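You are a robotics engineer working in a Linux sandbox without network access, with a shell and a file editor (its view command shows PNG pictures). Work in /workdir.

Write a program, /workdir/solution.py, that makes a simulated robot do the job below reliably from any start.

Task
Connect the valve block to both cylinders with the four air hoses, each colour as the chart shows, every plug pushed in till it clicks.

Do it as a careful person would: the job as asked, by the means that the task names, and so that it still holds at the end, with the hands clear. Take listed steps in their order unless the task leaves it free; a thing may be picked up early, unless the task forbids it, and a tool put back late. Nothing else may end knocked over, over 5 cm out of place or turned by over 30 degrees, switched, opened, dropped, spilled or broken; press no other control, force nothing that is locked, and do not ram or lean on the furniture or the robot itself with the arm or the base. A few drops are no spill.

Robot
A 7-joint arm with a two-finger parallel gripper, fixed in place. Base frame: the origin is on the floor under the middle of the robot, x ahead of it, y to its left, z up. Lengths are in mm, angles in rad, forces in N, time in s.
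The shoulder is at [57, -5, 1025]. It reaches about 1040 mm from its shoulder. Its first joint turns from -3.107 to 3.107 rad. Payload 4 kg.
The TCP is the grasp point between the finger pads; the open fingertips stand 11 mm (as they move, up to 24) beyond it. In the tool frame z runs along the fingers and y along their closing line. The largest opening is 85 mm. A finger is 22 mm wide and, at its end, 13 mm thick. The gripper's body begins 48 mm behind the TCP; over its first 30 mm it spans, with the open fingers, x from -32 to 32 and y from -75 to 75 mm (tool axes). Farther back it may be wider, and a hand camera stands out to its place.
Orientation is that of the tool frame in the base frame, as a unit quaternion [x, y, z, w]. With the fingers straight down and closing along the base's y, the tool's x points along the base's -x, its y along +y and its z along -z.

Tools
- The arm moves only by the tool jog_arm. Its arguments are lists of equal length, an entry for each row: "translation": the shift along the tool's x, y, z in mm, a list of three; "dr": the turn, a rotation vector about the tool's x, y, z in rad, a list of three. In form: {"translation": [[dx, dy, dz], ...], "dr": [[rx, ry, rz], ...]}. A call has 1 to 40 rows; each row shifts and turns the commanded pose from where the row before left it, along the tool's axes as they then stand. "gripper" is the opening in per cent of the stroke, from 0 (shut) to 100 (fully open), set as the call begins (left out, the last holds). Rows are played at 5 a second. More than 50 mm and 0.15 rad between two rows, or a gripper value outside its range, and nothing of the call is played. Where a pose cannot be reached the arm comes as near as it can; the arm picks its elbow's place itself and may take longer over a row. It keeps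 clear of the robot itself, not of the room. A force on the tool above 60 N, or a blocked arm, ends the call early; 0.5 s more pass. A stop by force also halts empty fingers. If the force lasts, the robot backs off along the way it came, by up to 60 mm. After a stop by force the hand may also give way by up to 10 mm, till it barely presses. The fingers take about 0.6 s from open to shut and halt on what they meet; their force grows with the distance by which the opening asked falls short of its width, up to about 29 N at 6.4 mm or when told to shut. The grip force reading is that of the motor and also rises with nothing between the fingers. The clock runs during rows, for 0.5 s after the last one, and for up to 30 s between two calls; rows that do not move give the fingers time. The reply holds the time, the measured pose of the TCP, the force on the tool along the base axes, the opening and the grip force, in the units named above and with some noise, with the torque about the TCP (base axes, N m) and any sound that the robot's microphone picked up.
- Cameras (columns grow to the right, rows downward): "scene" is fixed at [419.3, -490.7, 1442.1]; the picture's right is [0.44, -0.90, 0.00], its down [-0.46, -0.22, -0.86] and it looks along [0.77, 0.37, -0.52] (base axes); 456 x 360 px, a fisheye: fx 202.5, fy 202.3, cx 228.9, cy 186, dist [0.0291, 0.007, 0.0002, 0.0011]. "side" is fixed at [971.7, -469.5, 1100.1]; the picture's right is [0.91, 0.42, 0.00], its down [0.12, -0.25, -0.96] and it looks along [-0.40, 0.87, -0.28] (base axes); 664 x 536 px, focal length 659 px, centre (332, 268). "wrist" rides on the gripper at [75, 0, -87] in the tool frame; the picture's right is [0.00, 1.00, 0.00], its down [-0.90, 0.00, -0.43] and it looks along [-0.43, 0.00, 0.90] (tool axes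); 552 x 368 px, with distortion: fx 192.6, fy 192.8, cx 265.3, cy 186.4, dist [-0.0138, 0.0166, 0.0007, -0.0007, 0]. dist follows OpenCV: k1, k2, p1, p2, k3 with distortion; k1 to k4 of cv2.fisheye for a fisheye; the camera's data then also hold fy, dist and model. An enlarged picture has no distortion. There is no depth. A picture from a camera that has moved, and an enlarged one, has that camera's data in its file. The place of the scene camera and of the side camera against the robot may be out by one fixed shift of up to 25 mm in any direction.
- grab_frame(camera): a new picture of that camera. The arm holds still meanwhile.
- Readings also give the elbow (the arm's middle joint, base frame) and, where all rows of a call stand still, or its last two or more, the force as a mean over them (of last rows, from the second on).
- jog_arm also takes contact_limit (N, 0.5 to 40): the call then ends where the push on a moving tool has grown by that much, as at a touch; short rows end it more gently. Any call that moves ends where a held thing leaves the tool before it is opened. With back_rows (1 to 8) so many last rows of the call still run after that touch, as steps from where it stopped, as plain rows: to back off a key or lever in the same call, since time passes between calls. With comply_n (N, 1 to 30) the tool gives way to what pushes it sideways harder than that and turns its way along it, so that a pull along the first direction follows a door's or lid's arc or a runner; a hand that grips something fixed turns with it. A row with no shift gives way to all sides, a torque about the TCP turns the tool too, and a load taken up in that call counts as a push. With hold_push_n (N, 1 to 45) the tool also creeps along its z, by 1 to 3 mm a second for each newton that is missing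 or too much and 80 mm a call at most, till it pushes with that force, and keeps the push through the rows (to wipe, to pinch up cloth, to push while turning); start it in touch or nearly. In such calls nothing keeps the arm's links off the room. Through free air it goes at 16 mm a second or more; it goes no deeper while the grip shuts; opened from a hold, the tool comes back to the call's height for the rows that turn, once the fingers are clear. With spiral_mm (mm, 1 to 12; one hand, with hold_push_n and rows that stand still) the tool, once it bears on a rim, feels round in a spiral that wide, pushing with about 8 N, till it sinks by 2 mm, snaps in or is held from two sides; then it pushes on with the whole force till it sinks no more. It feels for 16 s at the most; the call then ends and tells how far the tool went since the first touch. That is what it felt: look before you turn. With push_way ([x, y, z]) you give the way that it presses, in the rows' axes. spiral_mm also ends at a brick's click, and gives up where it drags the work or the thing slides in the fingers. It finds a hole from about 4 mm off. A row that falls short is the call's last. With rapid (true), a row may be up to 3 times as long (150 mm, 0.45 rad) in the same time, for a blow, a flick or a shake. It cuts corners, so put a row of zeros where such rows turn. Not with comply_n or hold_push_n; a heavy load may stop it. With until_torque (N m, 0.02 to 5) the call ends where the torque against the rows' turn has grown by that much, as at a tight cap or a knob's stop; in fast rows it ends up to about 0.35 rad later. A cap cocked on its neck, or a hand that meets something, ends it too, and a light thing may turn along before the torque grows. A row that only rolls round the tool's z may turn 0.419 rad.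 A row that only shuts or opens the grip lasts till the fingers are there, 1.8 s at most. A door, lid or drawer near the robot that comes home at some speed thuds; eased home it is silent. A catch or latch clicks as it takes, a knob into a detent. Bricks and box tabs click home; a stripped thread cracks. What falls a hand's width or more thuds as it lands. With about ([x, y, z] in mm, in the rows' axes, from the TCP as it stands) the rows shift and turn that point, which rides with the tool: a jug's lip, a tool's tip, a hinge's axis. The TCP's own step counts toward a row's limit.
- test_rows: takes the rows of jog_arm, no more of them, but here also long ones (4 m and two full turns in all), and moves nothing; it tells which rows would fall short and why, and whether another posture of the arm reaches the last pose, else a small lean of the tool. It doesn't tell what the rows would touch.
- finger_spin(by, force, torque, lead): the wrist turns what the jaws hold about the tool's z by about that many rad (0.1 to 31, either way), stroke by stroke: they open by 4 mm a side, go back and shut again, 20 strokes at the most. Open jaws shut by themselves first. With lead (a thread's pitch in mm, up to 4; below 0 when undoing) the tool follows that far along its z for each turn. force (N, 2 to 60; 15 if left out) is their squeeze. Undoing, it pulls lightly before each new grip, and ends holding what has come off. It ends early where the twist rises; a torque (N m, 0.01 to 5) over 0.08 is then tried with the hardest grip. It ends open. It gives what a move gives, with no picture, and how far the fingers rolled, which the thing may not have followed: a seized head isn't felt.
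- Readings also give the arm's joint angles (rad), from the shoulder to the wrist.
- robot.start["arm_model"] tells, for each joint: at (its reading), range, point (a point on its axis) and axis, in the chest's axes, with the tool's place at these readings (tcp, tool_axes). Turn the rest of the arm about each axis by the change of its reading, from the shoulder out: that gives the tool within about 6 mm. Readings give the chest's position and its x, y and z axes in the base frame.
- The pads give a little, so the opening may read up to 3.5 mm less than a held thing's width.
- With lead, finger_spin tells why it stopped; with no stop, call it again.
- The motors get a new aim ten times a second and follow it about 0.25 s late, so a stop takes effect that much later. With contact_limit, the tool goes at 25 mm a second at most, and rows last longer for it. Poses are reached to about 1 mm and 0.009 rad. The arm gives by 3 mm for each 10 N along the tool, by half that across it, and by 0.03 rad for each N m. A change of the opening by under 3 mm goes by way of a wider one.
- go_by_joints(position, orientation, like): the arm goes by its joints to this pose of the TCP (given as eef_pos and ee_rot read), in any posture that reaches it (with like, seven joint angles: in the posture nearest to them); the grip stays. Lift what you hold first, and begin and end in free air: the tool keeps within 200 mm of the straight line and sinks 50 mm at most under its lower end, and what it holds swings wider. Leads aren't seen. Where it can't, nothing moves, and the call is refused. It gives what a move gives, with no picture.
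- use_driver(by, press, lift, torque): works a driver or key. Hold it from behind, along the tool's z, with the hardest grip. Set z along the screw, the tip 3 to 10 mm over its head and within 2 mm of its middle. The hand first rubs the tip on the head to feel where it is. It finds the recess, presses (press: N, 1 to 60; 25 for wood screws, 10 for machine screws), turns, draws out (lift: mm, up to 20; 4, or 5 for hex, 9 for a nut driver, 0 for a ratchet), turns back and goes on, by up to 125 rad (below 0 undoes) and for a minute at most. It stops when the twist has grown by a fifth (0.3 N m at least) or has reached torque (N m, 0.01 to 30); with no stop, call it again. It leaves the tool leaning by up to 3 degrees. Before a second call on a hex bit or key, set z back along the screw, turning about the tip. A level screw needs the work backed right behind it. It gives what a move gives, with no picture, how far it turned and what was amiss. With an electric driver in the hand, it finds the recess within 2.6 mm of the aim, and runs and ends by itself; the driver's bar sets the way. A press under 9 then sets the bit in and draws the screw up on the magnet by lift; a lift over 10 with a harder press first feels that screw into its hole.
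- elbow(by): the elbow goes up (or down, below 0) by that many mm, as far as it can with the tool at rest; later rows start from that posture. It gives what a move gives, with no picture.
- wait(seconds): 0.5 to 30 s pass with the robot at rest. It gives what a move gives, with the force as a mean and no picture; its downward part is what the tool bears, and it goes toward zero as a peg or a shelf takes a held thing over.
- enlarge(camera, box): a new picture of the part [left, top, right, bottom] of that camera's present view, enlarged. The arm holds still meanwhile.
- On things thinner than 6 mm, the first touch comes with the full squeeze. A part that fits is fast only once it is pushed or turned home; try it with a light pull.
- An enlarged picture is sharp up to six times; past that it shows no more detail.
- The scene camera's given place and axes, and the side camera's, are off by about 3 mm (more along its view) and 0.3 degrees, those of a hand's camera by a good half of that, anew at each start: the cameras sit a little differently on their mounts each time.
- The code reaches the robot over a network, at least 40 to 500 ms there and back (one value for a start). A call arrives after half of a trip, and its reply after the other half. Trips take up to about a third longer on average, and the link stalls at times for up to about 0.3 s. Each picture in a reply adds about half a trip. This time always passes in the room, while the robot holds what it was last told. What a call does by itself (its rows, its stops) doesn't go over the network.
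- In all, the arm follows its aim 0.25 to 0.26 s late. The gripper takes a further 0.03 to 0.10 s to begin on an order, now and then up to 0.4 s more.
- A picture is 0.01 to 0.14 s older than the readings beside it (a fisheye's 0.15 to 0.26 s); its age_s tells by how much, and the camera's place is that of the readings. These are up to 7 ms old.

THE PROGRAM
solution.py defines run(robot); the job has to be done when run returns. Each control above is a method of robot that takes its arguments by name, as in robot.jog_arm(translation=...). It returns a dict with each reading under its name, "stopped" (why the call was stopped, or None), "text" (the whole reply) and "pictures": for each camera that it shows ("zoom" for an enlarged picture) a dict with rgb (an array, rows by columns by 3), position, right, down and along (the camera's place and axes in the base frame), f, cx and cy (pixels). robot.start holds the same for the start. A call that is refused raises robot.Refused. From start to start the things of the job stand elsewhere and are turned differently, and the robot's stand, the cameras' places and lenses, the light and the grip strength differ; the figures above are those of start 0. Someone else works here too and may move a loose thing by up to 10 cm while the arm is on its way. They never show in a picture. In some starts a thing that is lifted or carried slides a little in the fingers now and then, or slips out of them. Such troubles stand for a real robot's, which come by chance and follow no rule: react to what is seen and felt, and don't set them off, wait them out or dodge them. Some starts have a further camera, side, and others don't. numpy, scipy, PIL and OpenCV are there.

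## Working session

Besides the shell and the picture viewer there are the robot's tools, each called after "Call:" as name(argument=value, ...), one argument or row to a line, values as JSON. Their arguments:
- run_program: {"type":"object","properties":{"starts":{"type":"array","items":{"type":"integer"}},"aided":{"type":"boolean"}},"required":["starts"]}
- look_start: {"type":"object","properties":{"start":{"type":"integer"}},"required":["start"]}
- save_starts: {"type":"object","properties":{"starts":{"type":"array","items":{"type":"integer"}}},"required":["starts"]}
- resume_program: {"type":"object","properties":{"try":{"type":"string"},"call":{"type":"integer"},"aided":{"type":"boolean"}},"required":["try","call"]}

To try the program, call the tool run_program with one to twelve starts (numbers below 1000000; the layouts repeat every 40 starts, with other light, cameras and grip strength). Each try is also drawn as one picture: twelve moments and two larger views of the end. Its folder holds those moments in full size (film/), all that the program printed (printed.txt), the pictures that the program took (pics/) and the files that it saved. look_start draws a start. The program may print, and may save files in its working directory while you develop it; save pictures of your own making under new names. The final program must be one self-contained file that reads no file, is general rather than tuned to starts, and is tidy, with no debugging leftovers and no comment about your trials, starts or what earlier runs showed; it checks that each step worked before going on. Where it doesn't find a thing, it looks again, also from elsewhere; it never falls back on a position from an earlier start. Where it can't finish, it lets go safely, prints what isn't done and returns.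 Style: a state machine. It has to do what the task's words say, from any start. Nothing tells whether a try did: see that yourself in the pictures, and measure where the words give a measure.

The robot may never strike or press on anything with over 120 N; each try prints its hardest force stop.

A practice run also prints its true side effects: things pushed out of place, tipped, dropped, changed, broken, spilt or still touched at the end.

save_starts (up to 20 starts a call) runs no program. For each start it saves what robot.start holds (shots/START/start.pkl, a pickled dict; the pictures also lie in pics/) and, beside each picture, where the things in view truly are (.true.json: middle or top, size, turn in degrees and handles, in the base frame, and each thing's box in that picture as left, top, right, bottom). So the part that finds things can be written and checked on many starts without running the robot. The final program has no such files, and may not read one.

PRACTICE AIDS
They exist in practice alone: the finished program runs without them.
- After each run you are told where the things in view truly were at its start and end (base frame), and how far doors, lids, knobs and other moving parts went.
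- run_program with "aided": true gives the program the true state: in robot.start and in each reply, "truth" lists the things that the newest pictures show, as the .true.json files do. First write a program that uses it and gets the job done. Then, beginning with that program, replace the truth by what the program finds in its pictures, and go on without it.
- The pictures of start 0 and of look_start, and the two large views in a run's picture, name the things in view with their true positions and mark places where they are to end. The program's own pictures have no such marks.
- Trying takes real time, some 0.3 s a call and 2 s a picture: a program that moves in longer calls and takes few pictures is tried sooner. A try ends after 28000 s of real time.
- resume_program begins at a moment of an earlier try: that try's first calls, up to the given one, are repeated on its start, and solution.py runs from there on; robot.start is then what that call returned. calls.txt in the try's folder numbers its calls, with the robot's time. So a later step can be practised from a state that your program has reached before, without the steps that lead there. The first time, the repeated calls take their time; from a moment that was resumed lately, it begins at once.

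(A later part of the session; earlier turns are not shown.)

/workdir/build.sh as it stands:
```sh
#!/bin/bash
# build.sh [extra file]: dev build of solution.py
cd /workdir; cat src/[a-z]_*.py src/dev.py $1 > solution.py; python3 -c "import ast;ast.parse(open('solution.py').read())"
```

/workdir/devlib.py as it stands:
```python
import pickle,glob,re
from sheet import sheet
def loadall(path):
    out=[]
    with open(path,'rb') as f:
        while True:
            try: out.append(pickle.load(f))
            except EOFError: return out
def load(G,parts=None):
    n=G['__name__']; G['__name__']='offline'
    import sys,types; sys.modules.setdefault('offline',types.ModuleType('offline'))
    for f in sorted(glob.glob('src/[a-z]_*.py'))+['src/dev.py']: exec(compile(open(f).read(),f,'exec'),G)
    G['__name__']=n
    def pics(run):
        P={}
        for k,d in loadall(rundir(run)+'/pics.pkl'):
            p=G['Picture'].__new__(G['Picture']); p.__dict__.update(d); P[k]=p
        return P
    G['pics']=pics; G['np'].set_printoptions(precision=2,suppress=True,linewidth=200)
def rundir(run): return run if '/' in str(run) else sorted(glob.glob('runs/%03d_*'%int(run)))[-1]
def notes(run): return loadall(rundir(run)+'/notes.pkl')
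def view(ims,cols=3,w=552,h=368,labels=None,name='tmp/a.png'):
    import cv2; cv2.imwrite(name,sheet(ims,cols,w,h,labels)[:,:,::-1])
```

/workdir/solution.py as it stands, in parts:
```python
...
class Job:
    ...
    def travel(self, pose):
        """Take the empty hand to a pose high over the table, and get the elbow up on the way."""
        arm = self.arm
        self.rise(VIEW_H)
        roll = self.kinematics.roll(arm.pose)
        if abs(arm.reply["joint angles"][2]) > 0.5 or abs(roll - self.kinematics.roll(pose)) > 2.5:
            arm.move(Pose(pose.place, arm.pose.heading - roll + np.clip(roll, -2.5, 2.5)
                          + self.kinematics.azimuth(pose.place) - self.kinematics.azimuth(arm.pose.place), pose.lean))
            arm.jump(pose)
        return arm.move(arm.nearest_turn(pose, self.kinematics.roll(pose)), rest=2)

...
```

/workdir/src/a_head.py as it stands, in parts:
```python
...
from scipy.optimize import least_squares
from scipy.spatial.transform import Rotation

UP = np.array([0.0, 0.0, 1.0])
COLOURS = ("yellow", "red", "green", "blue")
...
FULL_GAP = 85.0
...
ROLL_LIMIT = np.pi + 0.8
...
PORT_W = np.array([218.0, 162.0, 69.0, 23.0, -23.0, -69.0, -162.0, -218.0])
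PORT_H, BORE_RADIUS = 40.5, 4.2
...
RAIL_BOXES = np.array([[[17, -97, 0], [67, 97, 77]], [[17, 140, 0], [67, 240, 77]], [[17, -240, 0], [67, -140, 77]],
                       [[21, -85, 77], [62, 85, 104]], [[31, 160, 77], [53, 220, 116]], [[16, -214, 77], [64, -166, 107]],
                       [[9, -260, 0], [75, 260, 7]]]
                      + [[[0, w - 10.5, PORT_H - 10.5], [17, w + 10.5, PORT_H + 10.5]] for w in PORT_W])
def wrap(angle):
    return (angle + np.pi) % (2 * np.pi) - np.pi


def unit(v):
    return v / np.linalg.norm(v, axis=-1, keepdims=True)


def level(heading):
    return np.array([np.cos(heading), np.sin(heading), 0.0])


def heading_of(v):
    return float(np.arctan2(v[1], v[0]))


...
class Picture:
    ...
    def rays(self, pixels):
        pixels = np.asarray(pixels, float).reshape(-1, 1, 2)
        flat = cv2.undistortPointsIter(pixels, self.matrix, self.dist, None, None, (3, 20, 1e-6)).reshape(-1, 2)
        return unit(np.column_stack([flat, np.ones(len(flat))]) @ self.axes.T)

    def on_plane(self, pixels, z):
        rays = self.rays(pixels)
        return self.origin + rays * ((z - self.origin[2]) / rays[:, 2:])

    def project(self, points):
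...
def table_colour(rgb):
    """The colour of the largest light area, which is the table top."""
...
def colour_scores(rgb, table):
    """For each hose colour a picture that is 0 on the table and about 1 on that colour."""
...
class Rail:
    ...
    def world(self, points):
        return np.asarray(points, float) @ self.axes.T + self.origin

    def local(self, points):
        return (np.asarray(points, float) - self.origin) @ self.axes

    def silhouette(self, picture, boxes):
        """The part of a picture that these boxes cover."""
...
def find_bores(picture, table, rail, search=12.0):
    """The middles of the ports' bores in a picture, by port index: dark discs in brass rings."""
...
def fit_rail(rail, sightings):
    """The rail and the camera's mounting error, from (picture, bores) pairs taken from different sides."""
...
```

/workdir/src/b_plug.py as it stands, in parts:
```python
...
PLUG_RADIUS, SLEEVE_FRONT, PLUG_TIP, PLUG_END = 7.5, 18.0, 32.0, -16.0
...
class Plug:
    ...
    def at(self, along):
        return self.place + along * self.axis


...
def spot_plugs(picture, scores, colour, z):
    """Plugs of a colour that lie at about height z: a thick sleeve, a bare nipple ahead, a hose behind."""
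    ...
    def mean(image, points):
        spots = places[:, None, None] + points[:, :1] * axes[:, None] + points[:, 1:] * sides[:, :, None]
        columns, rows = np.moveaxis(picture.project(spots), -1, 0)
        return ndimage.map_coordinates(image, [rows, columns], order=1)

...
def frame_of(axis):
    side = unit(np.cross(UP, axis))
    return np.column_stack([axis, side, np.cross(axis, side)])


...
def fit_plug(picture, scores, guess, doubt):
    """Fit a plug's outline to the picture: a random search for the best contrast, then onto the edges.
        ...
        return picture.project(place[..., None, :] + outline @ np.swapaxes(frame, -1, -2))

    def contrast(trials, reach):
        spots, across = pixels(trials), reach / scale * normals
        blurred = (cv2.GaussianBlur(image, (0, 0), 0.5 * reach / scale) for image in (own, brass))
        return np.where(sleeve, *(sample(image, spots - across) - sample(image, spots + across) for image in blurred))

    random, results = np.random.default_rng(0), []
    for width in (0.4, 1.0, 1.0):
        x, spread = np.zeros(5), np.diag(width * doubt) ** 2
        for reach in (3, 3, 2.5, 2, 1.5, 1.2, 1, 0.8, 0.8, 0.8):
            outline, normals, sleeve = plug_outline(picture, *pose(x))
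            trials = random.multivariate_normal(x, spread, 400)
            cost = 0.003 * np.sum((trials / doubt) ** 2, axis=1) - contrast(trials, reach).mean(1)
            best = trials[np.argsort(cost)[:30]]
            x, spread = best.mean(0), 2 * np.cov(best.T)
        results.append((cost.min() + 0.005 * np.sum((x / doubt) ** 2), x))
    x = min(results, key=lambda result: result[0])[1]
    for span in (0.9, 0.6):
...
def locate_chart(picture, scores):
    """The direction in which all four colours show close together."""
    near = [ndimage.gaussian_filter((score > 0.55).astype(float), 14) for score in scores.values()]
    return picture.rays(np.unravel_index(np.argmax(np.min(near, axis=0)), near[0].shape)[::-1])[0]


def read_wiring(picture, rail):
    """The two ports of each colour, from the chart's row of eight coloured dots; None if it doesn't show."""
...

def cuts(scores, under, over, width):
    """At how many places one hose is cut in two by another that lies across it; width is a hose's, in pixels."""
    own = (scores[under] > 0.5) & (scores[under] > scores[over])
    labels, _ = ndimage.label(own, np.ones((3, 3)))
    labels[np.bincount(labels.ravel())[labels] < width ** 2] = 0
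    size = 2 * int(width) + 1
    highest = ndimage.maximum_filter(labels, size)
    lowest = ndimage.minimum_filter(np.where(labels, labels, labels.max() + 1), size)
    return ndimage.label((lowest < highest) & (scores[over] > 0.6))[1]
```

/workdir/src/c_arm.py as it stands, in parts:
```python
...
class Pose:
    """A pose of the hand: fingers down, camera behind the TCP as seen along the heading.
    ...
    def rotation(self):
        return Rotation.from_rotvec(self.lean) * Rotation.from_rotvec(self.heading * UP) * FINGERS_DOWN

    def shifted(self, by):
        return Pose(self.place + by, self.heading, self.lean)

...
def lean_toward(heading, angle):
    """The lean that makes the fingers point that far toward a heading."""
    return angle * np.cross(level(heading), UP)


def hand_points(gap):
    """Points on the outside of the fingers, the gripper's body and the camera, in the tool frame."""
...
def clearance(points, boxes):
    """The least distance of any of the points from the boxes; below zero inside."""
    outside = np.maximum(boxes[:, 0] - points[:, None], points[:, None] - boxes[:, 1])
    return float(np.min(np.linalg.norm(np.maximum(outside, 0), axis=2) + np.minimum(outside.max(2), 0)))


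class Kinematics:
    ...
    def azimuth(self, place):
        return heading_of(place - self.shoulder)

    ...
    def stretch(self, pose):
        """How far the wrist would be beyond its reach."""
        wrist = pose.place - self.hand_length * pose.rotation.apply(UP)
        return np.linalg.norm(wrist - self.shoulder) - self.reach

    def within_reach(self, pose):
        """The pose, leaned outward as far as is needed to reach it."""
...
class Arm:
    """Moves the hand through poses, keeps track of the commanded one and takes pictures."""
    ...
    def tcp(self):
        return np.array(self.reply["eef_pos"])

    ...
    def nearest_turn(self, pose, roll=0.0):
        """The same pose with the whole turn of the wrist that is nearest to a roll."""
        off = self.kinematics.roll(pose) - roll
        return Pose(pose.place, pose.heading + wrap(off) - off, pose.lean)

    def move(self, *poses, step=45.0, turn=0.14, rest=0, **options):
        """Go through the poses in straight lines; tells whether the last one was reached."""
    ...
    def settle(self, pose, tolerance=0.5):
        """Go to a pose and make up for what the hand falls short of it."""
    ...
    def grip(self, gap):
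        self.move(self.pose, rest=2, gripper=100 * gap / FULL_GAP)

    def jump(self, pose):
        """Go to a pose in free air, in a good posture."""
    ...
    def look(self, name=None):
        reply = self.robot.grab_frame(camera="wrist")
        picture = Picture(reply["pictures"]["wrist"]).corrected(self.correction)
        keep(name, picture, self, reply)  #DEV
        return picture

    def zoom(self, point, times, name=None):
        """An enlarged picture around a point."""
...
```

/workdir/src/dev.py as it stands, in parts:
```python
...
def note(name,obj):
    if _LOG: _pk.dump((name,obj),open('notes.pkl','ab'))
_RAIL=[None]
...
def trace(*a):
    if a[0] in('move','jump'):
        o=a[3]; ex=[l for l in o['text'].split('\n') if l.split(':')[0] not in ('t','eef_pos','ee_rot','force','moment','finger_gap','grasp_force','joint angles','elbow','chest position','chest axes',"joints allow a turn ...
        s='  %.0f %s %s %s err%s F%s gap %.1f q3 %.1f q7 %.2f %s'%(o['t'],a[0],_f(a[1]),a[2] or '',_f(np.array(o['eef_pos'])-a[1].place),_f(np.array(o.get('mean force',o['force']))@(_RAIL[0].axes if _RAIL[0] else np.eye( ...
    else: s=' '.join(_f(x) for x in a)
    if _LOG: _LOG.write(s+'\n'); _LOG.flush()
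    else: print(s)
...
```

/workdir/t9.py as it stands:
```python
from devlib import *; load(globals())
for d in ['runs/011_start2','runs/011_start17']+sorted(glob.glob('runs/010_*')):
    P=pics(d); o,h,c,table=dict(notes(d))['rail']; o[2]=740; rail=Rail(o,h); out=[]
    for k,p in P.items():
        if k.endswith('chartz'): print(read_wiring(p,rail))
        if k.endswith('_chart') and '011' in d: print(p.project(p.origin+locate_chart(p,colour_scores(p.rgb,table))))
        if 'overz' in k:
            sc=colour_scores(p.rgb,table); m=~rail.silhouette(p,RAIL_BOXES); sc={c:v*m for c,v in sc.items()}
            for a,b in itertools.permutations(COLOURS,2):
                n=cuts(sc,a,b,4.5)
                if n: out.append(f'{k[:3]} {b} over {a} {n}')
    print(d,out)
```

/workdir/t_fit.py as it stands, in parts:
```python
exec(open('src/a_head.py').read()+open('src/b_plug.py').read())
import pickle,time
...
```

View /workdir/tmp/a.png

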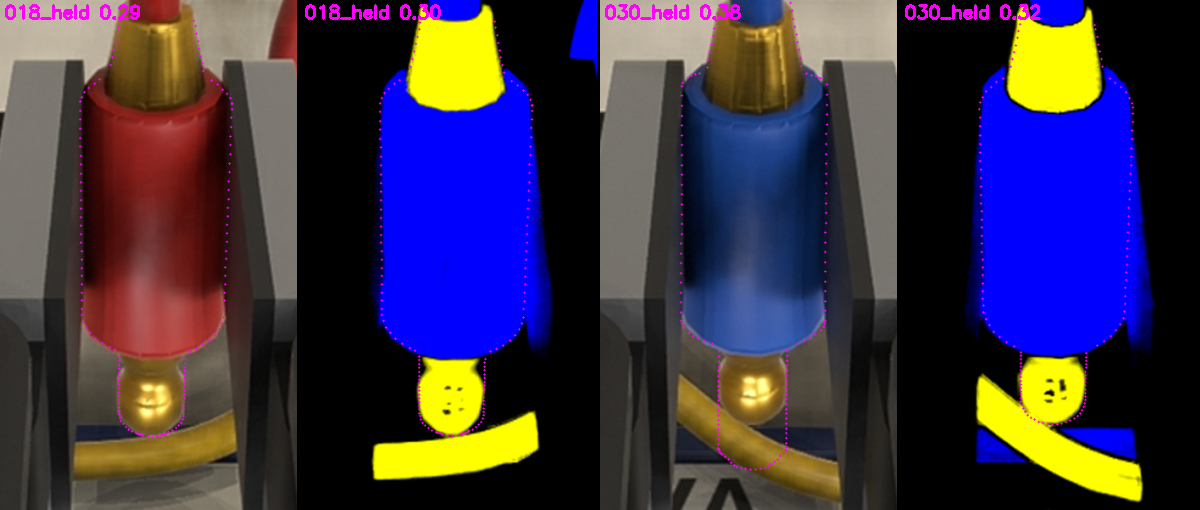

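```bash
cd /workdir; python3 - <<'E'
s=open('src/b_plug.py').read()
s=s.replace('''    for width in (0.4, 1.0, 1.0):
        x, spread = np.zeros(5), np.diag(width * doubt) ** 2
        for reach in (3, 3, 2.5, 2, 1.5, 1.2, 1, 0.8, 0.8, 0.8):''','''    for width, coarse in ((0.3, 1.0), (0.7, 1.8), (1.0, 3.0)):
        x, spread = np.zeros(5), np.diag(width * doubt) ** 2
        for reach in np.maximum(np.linspace(coarse, 0.4, 10), 0.8):''')
s=s.replace('''def cuts(scores, under, over, width):
    """At how many places one hose is cut in two by another that lies across it; width is a hose's, in pixels."""
    own = (scores[under] > 0.5) & (scores[under] > scores[over])
    labels, _ = ndimage.label(own, np.ones((3, 3)))
''','''def cuts(picture, scores, under, over, z):
    """At how many places one hose is cut in two by another that lies across it."""
    width = 4.5 * picture.matrix[0, 0] / np.linalg.norm(picture.on_plane(picture.size / 2, z) - picture.origin)
    own = ((scores[under] > 0.5) & (scores[under] > scores[over])).astype(np.uint8)
    for plug in spot_plugs(picture, scores, under, z + PLUG_RADIUS):
        cv2.line(own, *picture.project([plug.at(0), plug.at(-20)]).astype(int).tolist(), 1, int(2 * width))
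    labels, _ = ndimage.label(own, np.ones((3, 3)))
''')
open('src/b_plug.py','w').write(s)
s=open('src/a_head.py').read()
s=s.replace("from scipy.spatial.transform","from scipy.spatial import cKDTree\nfrom scipy.spatial.transform")
open('src/a_head.py','w').write(s)
E
sed -i 's/cuts(sc,a,b,4.5)/cuts(p,sc,a,b,740)/; s/itertools.permutations(COLOURS,2)/(("red","green"),("green","red"),("blue","yellow"),("yellow","blue"))/' t9.py; python3 t9.py | tail -12; python3 t6.py 011_start17 | grep held
cat > src/d_plan.py <<'E'

# ---------------------------------------------------------------- planning

HOLD_DEPTH = 17.0
FINGER_THICKNESS, FINGER_WIDTH = 13.0, 22.0
CHART_BOX = np.array([[150, -400, 0], [500, 400, 280]])
# The strip of table in front of the rail on which plugs are put down.
LANE_U, LANE_W = (-160.0, -50.0), 470.0


@dataclass
class Grasp:
    """A way to take a plug. Only a direct one, on the sleeve with the camera behind it, lets it be plugged in."""
    pose: Pose
    gap: float
    width: float
    direct: bool
    cost: float


class Bench:
    """What is known about the table: the rail, the seated plugs, and where loose hoses were last seen."""

    def __init__(self, rail, kinematics):
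        self.rail, self.kinematics = rail, kinematics
        self.seated = {}
        self.points = {colour: np.zeros((0, 3)) for colour in COLOURS}
        self.plugs = {colour: [] for colour in COLOURS}

    def obstacles(self):
        plugs = [[[-36, PORT_W[port] - 8, PORT_H - 8], [0, PORT_W[port] + 8, PORT_H + 8]] for port in self.seated]
        return np.concatenate([RAIL_BOXES, np.reshape(plugs, (-1, 2, 3))])

    def room(self, pose, gap):
        """The distance between the hand and the nearest fixed thing."""
        points = self.rail.local(pose.place + pose.rotation.apply(hand_points(gap)))
        return clearance(points, np.concatenate([self.obstacles(), [CHART_BOX]]))

    def loose_scores(self, picture, table):
        free = ~self.rail.silhouette(picture, self.obstacles())
        return {colour: score * free for colour, score in colour_scores(picture.rgb, table).items()}

    def update(self, picture, scores):
        """Replace what is known about the part of the table that the picture shows above the fingers."""
        rail = self.rail

        def shown(points, margin):
            u, w, _ = rail.local(points).T
            return picture.holds(picture.project(points), margin) & (u > -270) & (u < 150) & (np.abs(w) < 640)

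        for colour in COLOURS:
            pixels = np.argwhere(ndimage.median_filter(scores[colour], 3) > 0.5)[:, ::-1]
            points = picture.on_plane(pixels, rail.table + 4) if len(pixels) else np.zeros((0, 3))
            points = np.unique(np.round(points[shown(points, 0)]), axis=0)
            self.points[colour] = np.vstack([self.points[colour][~shown(self.points[colour], 0)], points])
            fresh = [plug for plug in spot_plugs(picture, scores, colour, rail.table + PLUG_RADIUS) if shown(plug.place, 10)]
            old = [plug for plug in self.plugs[colour] if not shown(plug.place, 10)
                   and all(np.linalg.norm(plug.place - other.place) > 15 for other in fresh)]
            self.plugs[colour] = sorted(fresh + old, key=lambda plug: plug.misfit)

    def forget(self, colour):
        self.points[colour], self.plugs[colour] = np.zeros((0, 3)), []

    def touching(self, one, other):
        """The places where two hoses come close."""
        if not len(self.points[one]) or not len(self.points[other]):
            return np.zeros((0, 3))
        return self.points[one][cKDTree(self.points[other]).query(self.points[one])[0] < 4]

    def clutter(self, plug):
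        """Points of all that lies near a plug, but for the plug itself, and which of them are on other plugs."""
        points = np.vstack(list(self.points.values()))
        points = points[np.linalg.norm(points - plug.place, axis=1) < 260]
        points = points[~covered(points, plug, 2.5)]
        thick = np.zeros(len(points), bool)
        for other in itertools.chain(*self.plugs.values()):
            if np.linalg.norm(other.place - plug.place) > 10:
                thick |= covered(points, other, 1.0)
        return points, thick

    def holds_on(self, plug):
        """Places at which to take a plug, as (place, heading, width, cost): sleeve, nipple, or the hose behind."""
        heading = heading_of(plug.axis)
        holds = [(plug.at(along), heading, 15.0, 0.03 * abs(along)) for along in (0, 3, -3, -6)]
        holds.append((plug.at(PLUG_TIP), heading, 7.0, 1.0))
        own, place, way = self.points[plug.colour], plug.at(PLUG_END) * [1, 1, 0], -level(heading)
        for step in range(8):
            ahead = own[np.linalg.norm(own * [1, 1, 0] - place - 7 * way, axis=1) < 5.5] * [1, 1, 0]
            if len(ahead) < 8:
                break
            way, place = unit(way + unit(ahead.mean(0) - place)), ahead.mean(0)
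            if step % 2:
                holds.append((place + (self.rail.table + 2.3) * UP, heading_of(-way), 4.5, 1.1 + 0.05 * step))
        return holds

    def grasps(self, plug):
        """All ways to take a plug, the best first."""
        points, thick = self.clutter(plug)
        grasps = []
        for place, heading, width, cost in self.holds_on(plug):
            along, across, _ = ((points - place) @ frame_of(level(heading))).T
            beside = (np.abs(along) < FINGER_WIDTH / 2 + 1) & (np.abs(across) > width / 2 + 2)
            plays = []
            for side in (1, -1):
                free, free_of_plugs = (np.min(side * across[beside & kind & (side * across > 0)], initial=99) - width / 2
                                       for kind in (True, thick))
                if free < FINGER_THICKNESS + 3:
                    cost += 2.0 if free_of_plugs > FINGER_THICKNESS + 3 else 6.0
                    free = free_of_plugs
                plays.append(np.clip((free - FINGER_THICKNESS) / 2, 2.0, 7.0))
            gap = width + sum(plays)
            middle = place + (plays[0] - plays[1]) / 2 * level(heading + np.pi / 2)
            middle[2] = max(middle[2] + HOLD_DEPTH, self.rail.table + 24.5) - 0.7 * (width < 15)
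            for turn in (0, np.pi):
                pose = self.kinematics.within_reach(Pose(middle, heading + turn))
                lean = np.linalg.norm(pose.lean)
                direct = width == 15 and not turn and lean < 0.03
                pose = pose.shifted(-HOLD_DEPTH * (pose.rotation.apply(UP) + UP) + 12 * lean * UP)
                room = self.room(pose, gap)
                if room > 1.5:
                    grasps.append(Grasp(pose, gap, width, direct, cost + 0.6 * (not direct) + 0.1 * (turn > 0) + 2 * lean
                                        + 0.02 * (7 - min(plays)) + 0.15 * max(7 - room, 0)))
        return sorted(grasps, key=lambda grasp: grasp.cost)

    def distance_to_clutter(self, places, but=None):
        points = np.vstack([[[0, 0, 0]]] + [points for colour, points in self.points.items() if colour != but])
        return cKDTree(points[:, :2]).query(np.asarray(places)[..., :2])[0]

    def free_place(self, plug, hand, tether):
        """The hand's pose that puts a held plug down nearby, where it can be taken directly.

        tether is the port that holds the hose's other end, if any.
        """
        rail, points = self.rail, self.clutter(plug)[0]
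        along, across, _ = ((points - plug.place) @ frame_of(plug.axis)).T
        tree = cKDTree(np.vstack([[0, 0], points[(along > 0) | (along < -90) | (np.abs(across) > 6)][:, :2]]))
        options = []
        for du, dw, turn in itertools.product(range(-140, 141, 20), range(-200, 201, 20), (0, 0.5, -0.5, 1, -1, 1.5, -1.5)):
            place, heading = plug.place + rail.axes @ [du, dw, 0], heading_of(plug.axis) + turn
            u, w, _ = rail.local(place)
            if LANE_U[0] < u < LANE_U[1] + 50 * (abs(w) > 300) and abs(w) < LANE_W:
                near = tree.query([(place + s * level(heading))[:2] for s in (-10, 5, 25)])[0].min()
                slack = 370 - np.linalg.norm(place - rail.ports[tether]) if tether is not None else 0
                options.append((np.hypot(du, dw) / 60 + abs(turn) + max(32 - near, 0) / 3 + max(-slack, 0) / 10, place, turn))
        for _, place, turn in sorted(options, key=lambda option: option[0]):
            place[2] = rail.table + PLUG_RADIUS
            again = Pose(place + HOLD_DEPTH * UP, heading_of(plug.axis) + turn)
            spin = Rotation.from_rotvec(turn * UP)
            pose = Pose(place + spin.apply(hand.place - plug.place), hand.heading + turn, spin.apply(hand.lean))
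            if (self.kinematics.stretch(again) < -25 and self.kinematics.stretch(pose) < 0
                    and abs(self.kinematics.roll(pose)) < ROLL_LIMIT
                    and self.room(again, 30) > 14 and self.room(pose, 30) > 4):
                return pose
        return None

    def landing(self, colour, port, side, wiring):
        """Where the far plug is to lie while the near one goes into a port, as (cost, place)."""
        loops = [PORT_W[list(ports)] for ports in wiring.values() if all(p in self.seated for p in ports)]
        options = []
        for u, distance in itertools.product((-105, -85, -125), range(380, 259, -20)):
            w = PORT_W[port] + side * distance
            place = self.rail.world([u, w, PLUG_RADIUS])
            hand = Pose(place + HOLD_DEPTH * UP, 0)
            cost = (380 - distance) / 250 + abs(u + 105) / 200 + max(75 - self.distance_to_clutter(place, colour), 0) / 15
            cost += 3 * any(loop.min() - 55 < w < loop.max() + 55 for loop in loops)
            cost += max(abs(w) - LANE_W + 20, 0) / 10 + max(self.kinematics.stretch(hand) + 40, 0) / 10
            options.append((cost, place))
        return min(options, key=lambda option: option[0])


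def covered(points, plug, margin):
    """Which points of the table lie under a plug as seen from above."""
    along, across, _ = ((points - plug.place) @ frame_of(level(heading_of(plug.axis)))).T
    radius = np.where((along > -9 - 2 * margin) & (along < SLEEVE_FRONT + 2 * margin), PLUG_RADIUS, 4.5)
    return (along > PLUG_END - margin) & (along < PLUG_TIP + 2 * margin) & (np.abs(across) < radius + margin)
E
cat > src/e_job.py <<'E'

# ---------------------------------------------------------------- the job

class State(enum.Enum):
    FIND_RAIL = enum.auto()
    MEASURE_PORTS = enum.auto()
    READ_CHART = enum.auto()
    SURVEY = enum.auto()
    CHOOSE = enum.auto()
    EXAMINE = enum.auto()
    GRASP = enum.auto()
    SHIFT = enum.auto()
    HOIST = enum.auto()
    CARRY = enum.auto()
    AIM = enum.auto()
    PUSH = enum.auto()
    PUT_DOWN = enum.auto()
    LET_GO = enum.auto()
    INSPECT = enum.auto()
    PARK = enum.auto()
    DONE = enum.auto()


VIEW_H, HOVER_H, HANG_H = 280.0, 105.0, 485.0
HANG_BACK = 85.0
STAND_OFF = 26.0
MOST_TRIES = 12


class Job:
    def __init__(self, robot):
        self.arm = Arm(robot)
        self.kinematics = self.arm.kinematics
        self.table = table_colour(self.arm.wide.rgb)
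        self.rail = self.bench = self.wiring = None
        self.tries = Counter()
        self.expected = {}
        self.colour = self.port = self.plug = self.landing = self.hold = self.held = self.mouth = None
        self.misses = 0

    def run(self):
        state = State.FIND_RAIL
        while state is not State.DONE:
            trace("==", state.name, self.colour, self.port)  #DEV
            state = getattr(self, state.name.lower())()

    # ---- helpers

    def pose_at(self, u, w, h, turn=0.0, pitch=0.0):
        heading = self.rail.heading + turn
        return self.kinematics.within_reach(Pose(self.rail.world([u, w, h]), heading, lean_toward(heading, pitch)))

    def at_height(self, pose, h):
        return self.kinematics.within_reach(pose.at_height(self.rail.table + h))

    def open_ports(self, colour):
        return [port for port in self.wiring[colour] if port not in self.bench.seated]

    def tether(self):
        """The port that already holds the other end of the hose in work, if any."""
        return next((port for port in self.wiring[self.colour] if port in self.bench.seated), None)

    def rise(self, h):
        if self.arm.pose.place[2] < self.rail.table + h - 1:
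            self.arm.move(self.at_height(self.arm.pose, h))

    def travel(self, pose):
        """Take the empty hand to a pose high over the table, and get the elbow up on the way."""
        arm, roll = self.arm, self.kinematics.roll
        self.rise(200)
        if abs(arm.reply["joint angles"][2]) > 0.5 or abs(roll(arm.pose) - roll(pose)) > 2.5:
            arm.move(Pose(pose.place, pose.heading - roll(pose) + np.clip(roll(arm.pose), -2.5, 2.5), pose.lean))
            arm.jump(pose)
        return arm.move(arm.nearest_turn(pose, roll(pose)), rest=2, gripper=100)

    def scan(self, w, u=-40.0):
        """Look down on a stretch of the table and note what lies there."""
        self.travel(self.arm.nearest_turn(self.pose_at(u, np.clip(w, -380, 380), VIEW_H, np.pi)))
        picture = self.arm.zoom(self.rail.world([u - 15, w, 0]), 1.5, "over")
        self.bench.update(picture, self.bench.loose_scores(picture, self.table))
        trace("seen", [p for c in COLOURS for p in self.bench.plugs[c]])  #DEV

    def lies_under(self, colour):
        """Whether another loose hose lies across this one."""
        for other in COLOURS:
            places = self.bench.touching(colour, other)
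            if other != colour and len(self.open_ports(other)) == 2 and len(places) > 3:
                picture = self.arm.zoom(places.mean(0), 3.0, "cross")
                scores = self.bench.loose_scores(picture, self.table)
                below, above = (cuts(picture, scores, *pair, self.rail.table) for pair in ((colour, other), (other, colour)))
                trace("cuts", colour, other, below, above)  #DEV
                if below > above:
                    return True
        return False

    def ways(self, colour):
        """Ways to begin a hose, as (cost, colour, plug, port, landing)."""
        bench, ways = self.bench, []
        plugs, loop = bench.plugs[colour][:2], PORT_W[list(self.wiring[colour])]
        buried = [plug for other in COLOURS if other != colour for plug in bench.plugs[other][:len(self.open_ports(other))]
                  if loop.min() - 60 < self.rail.local(plug.place)[1] < loop.max() + 60]
        base = 0.1 * COLOURS.index(colour) + 0.8 * len(buried) + 1.5 * self.lies_under(colour) + 0.5 * self.tries[colour]
        for plug, side in itertools.product(plugs, (-1, 1)):
            grasps = bench.grasps(plug)
            port = min(self.wiring[colour], key=lambda port: side * PORT_W[port])
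            cost, landing = bench.landing(colour, port, side, self.wiring)
            bend = sum(np.sign(np.cross(plug.axis, other.place - plug.place)[2]) for other in plugs)
            ways.append((base + cost + (grasps[0].cost if grasps else 20) + WRONG * (bend * side < 0), colour, plug, port, landing))
            trace("way", ways[-1][:4], base, cost, bend * side)  #DEV
        return ways

    def stand_off(self, heading):
        """The hand's pose with the held plug a little before its port, at the turn nearest to a heading."""
        place = self.rail.ports[self.port] - (PLUG_TIP + STAND_OFF) * self.rail.axes[:, 0] + HOLD_DEPTH * UP
        return Pose(place, heading + wrap(self.rail.heading - heading))

    def swings(self, pose):
        """The turn of the wrist at a pose, and the swing from there to the port, that suit both arm and hose."""
        goal, roll = self.stand_off(pose.heading), self.kinematics.roll
        tether = self.tether()
        side = 0 if tether is None else np.sign(self.rail.local(pose.place)[1] - PORT_W[tether])
        natural = wrap(goal.heading - pose.heading + 1.3 * side) - 1.3 * side
        options = []
        for swing, turns in itertools.product((natural, natural - 2 * np.pi * np.sign(natural)), (-1, 0, 1)):
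            start = self.arm.nearest_turn(pose, 2 * np.pi * turns)
            worst = max(abs(roll(start)), abs(roll(Pose(goal.place, start.heading + swing))))
            options.append((worst + 10 * (worst > ROLL_LIMIT) + 3 * abs(side) * (swing != natural), start, swing))
        return min(options, key=lambda option: option[0])[1:]

    def carried(self, *poses, **options):
        """Move with a plug in the hand; tells whether it is still there."""
        self.arm.move(*map(self.kinematics.within_reach, poses), **options)
        return self.arm.gap > 0.6 * self.hold.width

    def look_at_hold(self):
        """Measure how the plug sits between the fingers; returns the picture."""
        arm = self.arm
        picture = arm.zoom(arm.tcp + arm.tool @ [-24, 0, HOLD_DEPTH], 3.6, "held")
        guess = Plug(self.colour, arm.tcp + arm.tool @ self.held.place, arm.tool @ self.held.axis)
        plug = fit_plug(picture, colour_scores(picture.rgb, self.table), guess, [6, 1.5, 3, 0.03, 0.2])
        self.held = Plug(self.colour, (plug.place - arm.tcp) @ arm.tool, plug.axis @ arm.tool, plug.misfit)
        trace("held", self.held.place, self.held.axis * 100, plug.misfit)  #DEV
        note("held", (len(_KEPT) - 1, plug.__dict__))  #DEV
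        return picture

    def depth(self):
        """How far the held plug's tip is inside its port."""
        return (self.arm.tcp + self.arm.tool @ self.held.at(PLUG_TIP) - self.mouth) @ self.rail.axes[:, 0]

    # ---- states

    def find_rail(self):
        arm = self.arm
        self.rail = find_rail(arm.wide)
        ahead, z = self.kinematics.azimuth(arm.tcp), max(arm.tcp[2], 1100.0)
        for radius, side in itertools.product((340, 450), (0, 0.6, -0.6, 1.2, -1.2)):
            if self.rail:
                break
            place = self.kinematics.shoulder * [1, 1, 0] + radius * level(ahead + side) + z * UP
            arm.jump(arm.nearest_turn(Pose(place, ahead + side), self.kinematics.roll(arm.pose)))
            arm.move(arm.pose, rest=1)
            self.rail = find_rail(arm.look("search"))
        _RAIL[0] = self.rail  #DEV
        return State.MEASURE_PORTS if self.rail else State.DONE

    def measure_ports(self):
        arm, sightings = self.arm, []
        first = arm.nearest_turn(self.pose_at(-80, -130, VIEW_H, 0.5, 0.2), -np.pi + 0.5)
        arm.move(Pose(first.place, arm.pose.heading))
        arm.jump(first)
        for u, w, h, turn, pitch in ((-70, -160, 120, 0.45, 0.2), (-60, 0, 120, 0, 0.45), (-70, 160, 120, -0.3, 0.1)):
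            arm.move(arm.nearest_turn(self.pose_at(u, w, h, turn, pitch), self.kinematics.roll(arm.pose)), rest=3)
            if not sightings:
                self.table = table_colour(arm.look("table").rgb)
            picture = arm.zoom(self.rail.world([0, 0.85 * w, PORT_H]), 2.2, "ports")
            sightings.append((picture, find_bores(picture, self.table, self.rail)))
        self.rail, arm.correction, miss = fit_rail(self.rail, sightings)
        self.bench = Bench(self.rail, self.kinematics)
        _RAIL[0] = self.rail  #DEV
        trace("rail", self.rail.origin, self.rail.heading, arm.correction[:3], 1000 * arm.correction[3:], miss)  #DEV
        note("rail", (self.rail.origin, self.rail.heading, arm.correction, self.table))  #DEV
        return State.READ_CHART

    def read_chart(self):
        arm = self.arm
        for w, h, pitch in ((0, 280, 0.8), (-90, 250, 0.9), (90, 250, 0.9), (0, 200, 1.0)):
            arm.move(arm.nearest_turn(self.pose_at(-10, w, h, 0, pitch), self.kinematics.roll(arm.pose)), rest=2)
            picture = arm.look("chart")
            toward = picture.origin + 400 * locate_chart(picture, self.bench.loose_scores(picture, self.table))
            for times in (2.2, 1.7):
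                self.wiring = read_wiring(arm.zoom(toward, times, "chartz"), self.rail)
                if self.wiring:
                    trace("wiring", self.wiring)  #DEV
                    return State.SURVEY
        return State.PARK

    def survey(self):
        self.scan(-330)
        self.scan(330)
        return State.CHOOSE

    def choose(self):
        """Pick the next plug and its port: the free end of a begun hose, else the hose that is easiest to begin."""
        bench, rail = self.bench, self.rail
        todo = [colour for colour in COLOURS if self.open_ports(colour) and self.tries[colour] < MOST_TRIES]
        if not todo:
            return State.INSPECT
        colour = min(todo, key=lambda colour: (len(self.open_ports(colour)), colour != self.colour))
        likely = [rail.local(plug.place)[1] for plug in bench.plugs[colour][:1]] or self.expected.get(colour, [])
        for w, u in [(w, -40) for w in likely] + list(itertools.product((0, 330, -330), (-40, -110))):
            self.scan(w, u)
            if bench.plugs[colour]:
                break
        else:
            self.tries[colour] += 4
            return State.CHOOSE
        if len(self.open_ports(colour)) == 1:
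            self.colour, self.plug, self.port = colour, bench.plugs[colour][0], self.open_ports(colour)[0]
        else:
            near = [other for other in todo if any(abs(rail.local(plug.place)[1] - w) < 260 for plug in bench.plugs[other])]
            ways = [way for other in {colour, *near} for way in self.ways(other)]
            _, self.colour, self.plug, self.port, self.landing = min(ways, key=lambda way: way[0])
        self.tries[self.colour] += 1
        return State.EXAMINE

    def examine(self):
        """Look at the plug from close above, and decide how to take it."""
        arm, bench, plug = self.arm, self.bench, self.plug
        for _ in range(3):
            hover = Pose(plug.at(10), heading_of(plug.axis))
            h = next((h for h in np.arange(HOVER_H, VIEW_H, 10) if bench.room(self.at_height(hover, h), FULL_GAP) > 15), VIEW_H)
            hover, _ = self.swings(self.at_height(hover, h))
            arm.move(self.at_height(hover, max(h, arm.pose.place[2] - self.rail.table - 100)), hover, rest=2)
            picture = arm.zoom(plug.at(-5), 2.8, "plug")
            scores = bench.loose_scores(picture, self.table)
            bench.update(picture, scores)
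            near = min(bench.plugs[self.colour], key=lambda other: np.linalg.norm(other.place - plug.place), default=None)
            if near is None or not picture.holds(picture.project(near.place), 10):
                return State.CHOOSE
            moved = np.linalg.norm(near.place - plug.place) > 25 or near.axis @ plug.axis < 0.8
            plug = near
            if not moved:
                break
        plug = fit_plug(picture, scores, plug, [3, 3, 4, 0.12, 0.15])
        trace("fit", near, plug)  #DEV
        note("plug", (len(_KEPT) - 1, plug.__dict__))  #DEV
        if plug.place[2] < self.rail.table + PLUG_RADIUS + 4:
            plug.place = picture.on_plane(picture.project(plug.place), self.rail.table + PLUG_RADIUS)[0]
        grasps = bench.grasps(plug)
        if not grasps:
            return State.CHOOSE
        self.plug, self.hold = plug, grasps[0]
        trace("grasp", self.hold.pose, self.hold.gap, self.hold.width, self.hold.direct, self.hold.cost)  #DEV
        return State.GRASP

    def grasp(self):
        arm, hold = self.arm, self.hold
        pose = self.swings(hold.pose)[0] if hold.direct else arm.nearest_turn(hold.pose)
        if abs(pose.heading - arm.pose.heading) > 0.5:
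            self.rise(160)
        arm.move(self.at_height(pose, arm.pose.place[2] - self.rail.table), gripper=100 * hold.gap / FULL_GAP)
        if not arm.move(pose.shifted(50 * UP)) or not arm.settle(pose.shifted(22 * UP), 0.8):
            return State.LET_GO
        low = arm.pose.shifted(-22 * UP)
        if not (arm.move(low.shifted(7 * UP), step=4, contact_limit=4) and arm.move(low, step=2, rest=1, contact_limit=3)):
            arm.move(arm.pose.shifted(0.5 * UP), rest=1)
        short = arm.tcp[2] - pose.place[2]
        if short > 8:
            return State.LET_GO
        arm.grip(0)
        if not hold.width - 3.8 < arm.gap < hold.width + 1.2:
            return State.LET_GO
        self.held = Plug(self.colour, np.array([*((self.plug.place - arm.tcp) @ arm.tool * [1, 0, 1])]), self.plug.axis @ arm.tool * [1, 0, 1])
        if not hold.direct or short > 3.5:
            return State.SHIFT
        self.misses = 0
        return State.HOIST if self.tether() is None else State.CARRY

    def shift(self):
        """Move a plug that lies badly to a free place nearby."""
        arm = self.arm
        pose = self.bench.free_place(self.plug, arm.pose, self.tether())
        trace("shift", pose)  #DEV
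        if pose and self.carried(arm.pose.shifted(14 * UP), pose.shifted(14 * UP), step=12, turn=0.1, contact_limit=10):
            arm.move(arm.pose.at_height(pose.place[2]), step=3, contact_limit=3)
        return State.LET_GO

    def hoist(self):
        """Lift the whole hose, turn it toward the rail, and lay it out straight with its far plug at the landing."""
        arm, rail = self.arm, self.rail
        start = arm.pose
        goal = self.stand_off(start.heading + self.swings(start)[1])
        u, w, _ = rail.local(start.place + 70 * level(start.heading))
        high = Pose(rail.world([np.clip(u, -140, -40), np.clip(w, -420, 420), HANG_H]), start.heading)
        over = Pose(self.landing + HANG_BACK * rail.axes[:, 0], goal.heading)
        self.bench.forget(self.colour)
        self.expected[self.colour] = [w]
        if not self.carried(start.shifted(30 * UP), start.toward(high, 0.3).at_height(rail.table + 150), high, step=20):
            return State.LET_GO
        self.expected[self.colour] = [rail.local(self.landing)[1]]
        if not self.carried(self.at_height(over, HANG_H), step=18, turn=0.1, rest=4):
            return State.LET_GO
        arc = [self.at_height(over.toward(goal, np.sin(angle)), 100 + 340 * np.cos(angle)) for angle in np.linspace(0, np.pi / 2, 7)]
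        if not self.carried(*arc, step=18, rest=1):
            return State.LET_GO
        self.look_at_hold()
        return State.AIM

    def carry(self):
        """Bring the second plug of a hose to its port."""
        arm = self.arm
        start = arm.pose
        goal = self.stand_off(start.heading + self.swings(start)[1])
        over = self.at_height(goal.shifted(-15 * self.rail.axes[:, 0]), 100)
        h = 100
        while h < 200 and min(self.bench.room(self.at_height(start.toward(over, part), h), 15) for part in np.linspace(0, 1, 12)) < 10:
            h += 10
        self.bench.forget(self.colour)
        self.expected[self.colour] = [PORT_W[self.port]]
        if not self.carried(start.shifted(30 * UP), self.at_height(start.toward(over, 0.1), h), self.at_height(over, h), over,
                            step=20, turn=0.1, rest=1):
            return State.LET_GO
        self.look_at_hold()
        return State.AIM

    def aim(self):
        """Hold the plug level before its port, look at both, and line them up."""
        arm, rail = self.arm, self.rail
        inward = rail.axes[:, 0]

        def presenting(mouth, distance):
            pitch = np.clip(np.arcsin(self.held.axis[2]), -0.04, 0.45)
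            pose = Pose(mouth, self.stand_off(arm.pose.heading).heading, lean_toward(rail.heading, pitch))
            return pose.shifted(-distance * inward - pose.rotation.apply(self.held.at(PLUG_TIP)))

        for _ in range(3):
            x, _, z = self.held.place
            if self.held.misfit > 0.55 or not (-9 < x < 5 and z < 21.5 and -0.2 < self.held.axis[2] < 0.5):
                return State.PUT_DOWN
            if not self.carried(presenting(rail.ports[self.port], STAND_OFF), step=15, rest=3):
                return State.LET_GO
            tip = self.held.at(PLUG_TIP)
            picture = self.look_at_hold()
            if np.linalg.norm(self.held.at(PLUG_TIP) - tip) < 1.8:
                break
        self.mouth = rail.ports[self.port]
        bores = find_bores(picture, self.table, rail, 4.0)
        if self.port in bores:
            ray = picture.rays(bores[self.port])[0]
            self.mouth = picture.origin + ray * (ray @ (self.mouth - picture.origin))
        arm.settle(presenting(self.mouth + (0, 1.5, -1.5)[self.misses] * UP, 4.0), 0.6)
        return State.PUSH if arm.gap > 9 else State.LET_GO

    def push(self):
        """Push the plug in till it clicks, and try it with a light pull."""
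        arm, inward = self.arm, self.rail.axes[:, 0]
        before = arm.pose
        arm.move(before.shifted(13 * inward), step=2, rest=2, contact_limit=10)
        trace("depth", self.depth())  #DEV
        clicked = False
        if self.depth() > 3:
            for reach in (27, 31, 35):
                arm.move(before.shifted(reach * inward), step=3, rest=2, contact_limit=20)
                clicked = "snap" in str(arm.reply.get("heard"))
                if clicked or arm.force @ inward < -24:
                    break
            deepest = self.depth()
            arm.move(before.shifted((deepest - 0.5) * inward), step=4, rest=3)
            trace("pull", deepest, self.depth(), arm.force @ inward, clicked)  #DEV
            if deepest > 12.5 and deepest - self.depth() < 1.5 and (clicked or arm.force @ inward > 3):
                arm.move(before.shifted((deepest + 3.5) * inward), rest=1)
                self.bench.seated[self.port] = self.colour
                return State.LET_GO
        arm.zoom(self.mouth, 5, "rim")  #DEV
        self.misses += 1
        if not self.carried(before.shifted(-(STAND_OFF - 4) * inward), step=6):
            return State.LET_GO
        return State.AIM if self.misses < 3 else State.PUT_DOWN

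    def put_down(self):
        """Lay a badly held plug on the table, to take it anew."""
        arm = self.arm
        plug = Plug(self.colour, arm.tcp + arm.tool @ self.held.place, arm.tool @ self.held.axis)
        pose = self.bench.free_place(plug, arm.pose, self.tether())
        if pose:
            self.expected[self.colour] = [self.rail.local(pose.place)[1]]
            pose = pose.at_height(max(pose.place[2], self.rail.table + 25))
            if self.carried(self.at_height(arm.pose, 80), self.at_height(pose, 80), pose.shifted(20 * UP), step=15):
                arm.move(pose, step=3, contact_limit=3)
        return State.LET_GO

    def let_go(self):
        arm = self.arm
        arm.grip(max(arm.gap + 11, 16))
        arm.move(self.kinematics.within_reach(arm.pose.shifted(45 * UP)), step=15)
        return State.CHOOSE

    def inspect(self):
        self.travel(self.arm.nearest_turn(self.pose_at(-80, 0, VIEW_H, np.pi)))
        self.arm.zoom(self.rail.world([-80, 0, 0]), 1.5, "end")
        return State.PARK

    def park(self):
        print("seated", sorted(self.bench.seated), dict(self.tries), "t", self.arm.reply["t"])
        return State.DONE


WRONG = 1.0


def run(robot):
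    Job(robot).run()
E
./build.sh
```

```text
runs/010_start1 []
runs/010_start10 ['010 blue over yellow 1']
runs/010_start18 ['008 green over red 4']
runs/010_start19 ['010 blue over yellow 1']
runs/010_start20 []
runs/010_start21 ['011 yellow over blue 1']
runs/010_start23 []
runs/010_start36 []
runs/010_start37 ['010 yellow over blue 1', '010 blue over yellow 1']
runs/010_start38 ['008 green over red 1']
runs/010_start4 ['011 yellow over blue 1']
runs/010_start7 ['008 green over red 1']
008_held y m0.25 p -0.2 z 780.8 [-1.13  0.38 17.49] [ 2.64  0.3  -0.19] dev [0.27 0.72 0.43] 0.6s
011_held y m0.17 p 2.2 z 780.8 [-0.52  0.61 17.09] [2.13 0.15 0.03] dev [0.13 0.3  0.66] 0.7s
015_held r m0.22 p 0.6 z 780.2 [-1.67  0.57 17.9 ] [ 1.95  0.17 -0.35] dev [0.12 0.03 0.16] 0.7s
018_held r m0.29 p 4.0 z 779.7 [-0.21  0.82 18.47] [1.66 0.6  1.96] dev [0.52 0.09 0.32] 0.8s
021_held g m0.17 p 0.6 z 781.7 [-1.26  0.49 16.18] [1.35 0.63 1.08] dev [0.11 0.2  0.23] 0.8s
024_held g m0.19 p 0.8 z 779.8 [-0.79  0.52 17.57] [ 2.94  0.36 -0.64] dev [0.46 0.08 0.09] 0.8s
027_held b m0.23 p 0.1 z 780.7 [-0.83  0.58 17.  ] [1.57 0.58 0.87] dev [0.32 0.01 0.35] 0.7s
030_held b m0.32 p -0.3 z 780.6 [ 0.17  0.59 17.3 ] [2.13 0.44 0.58] dev [0.03 0.19 0.38] 0.7s
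```

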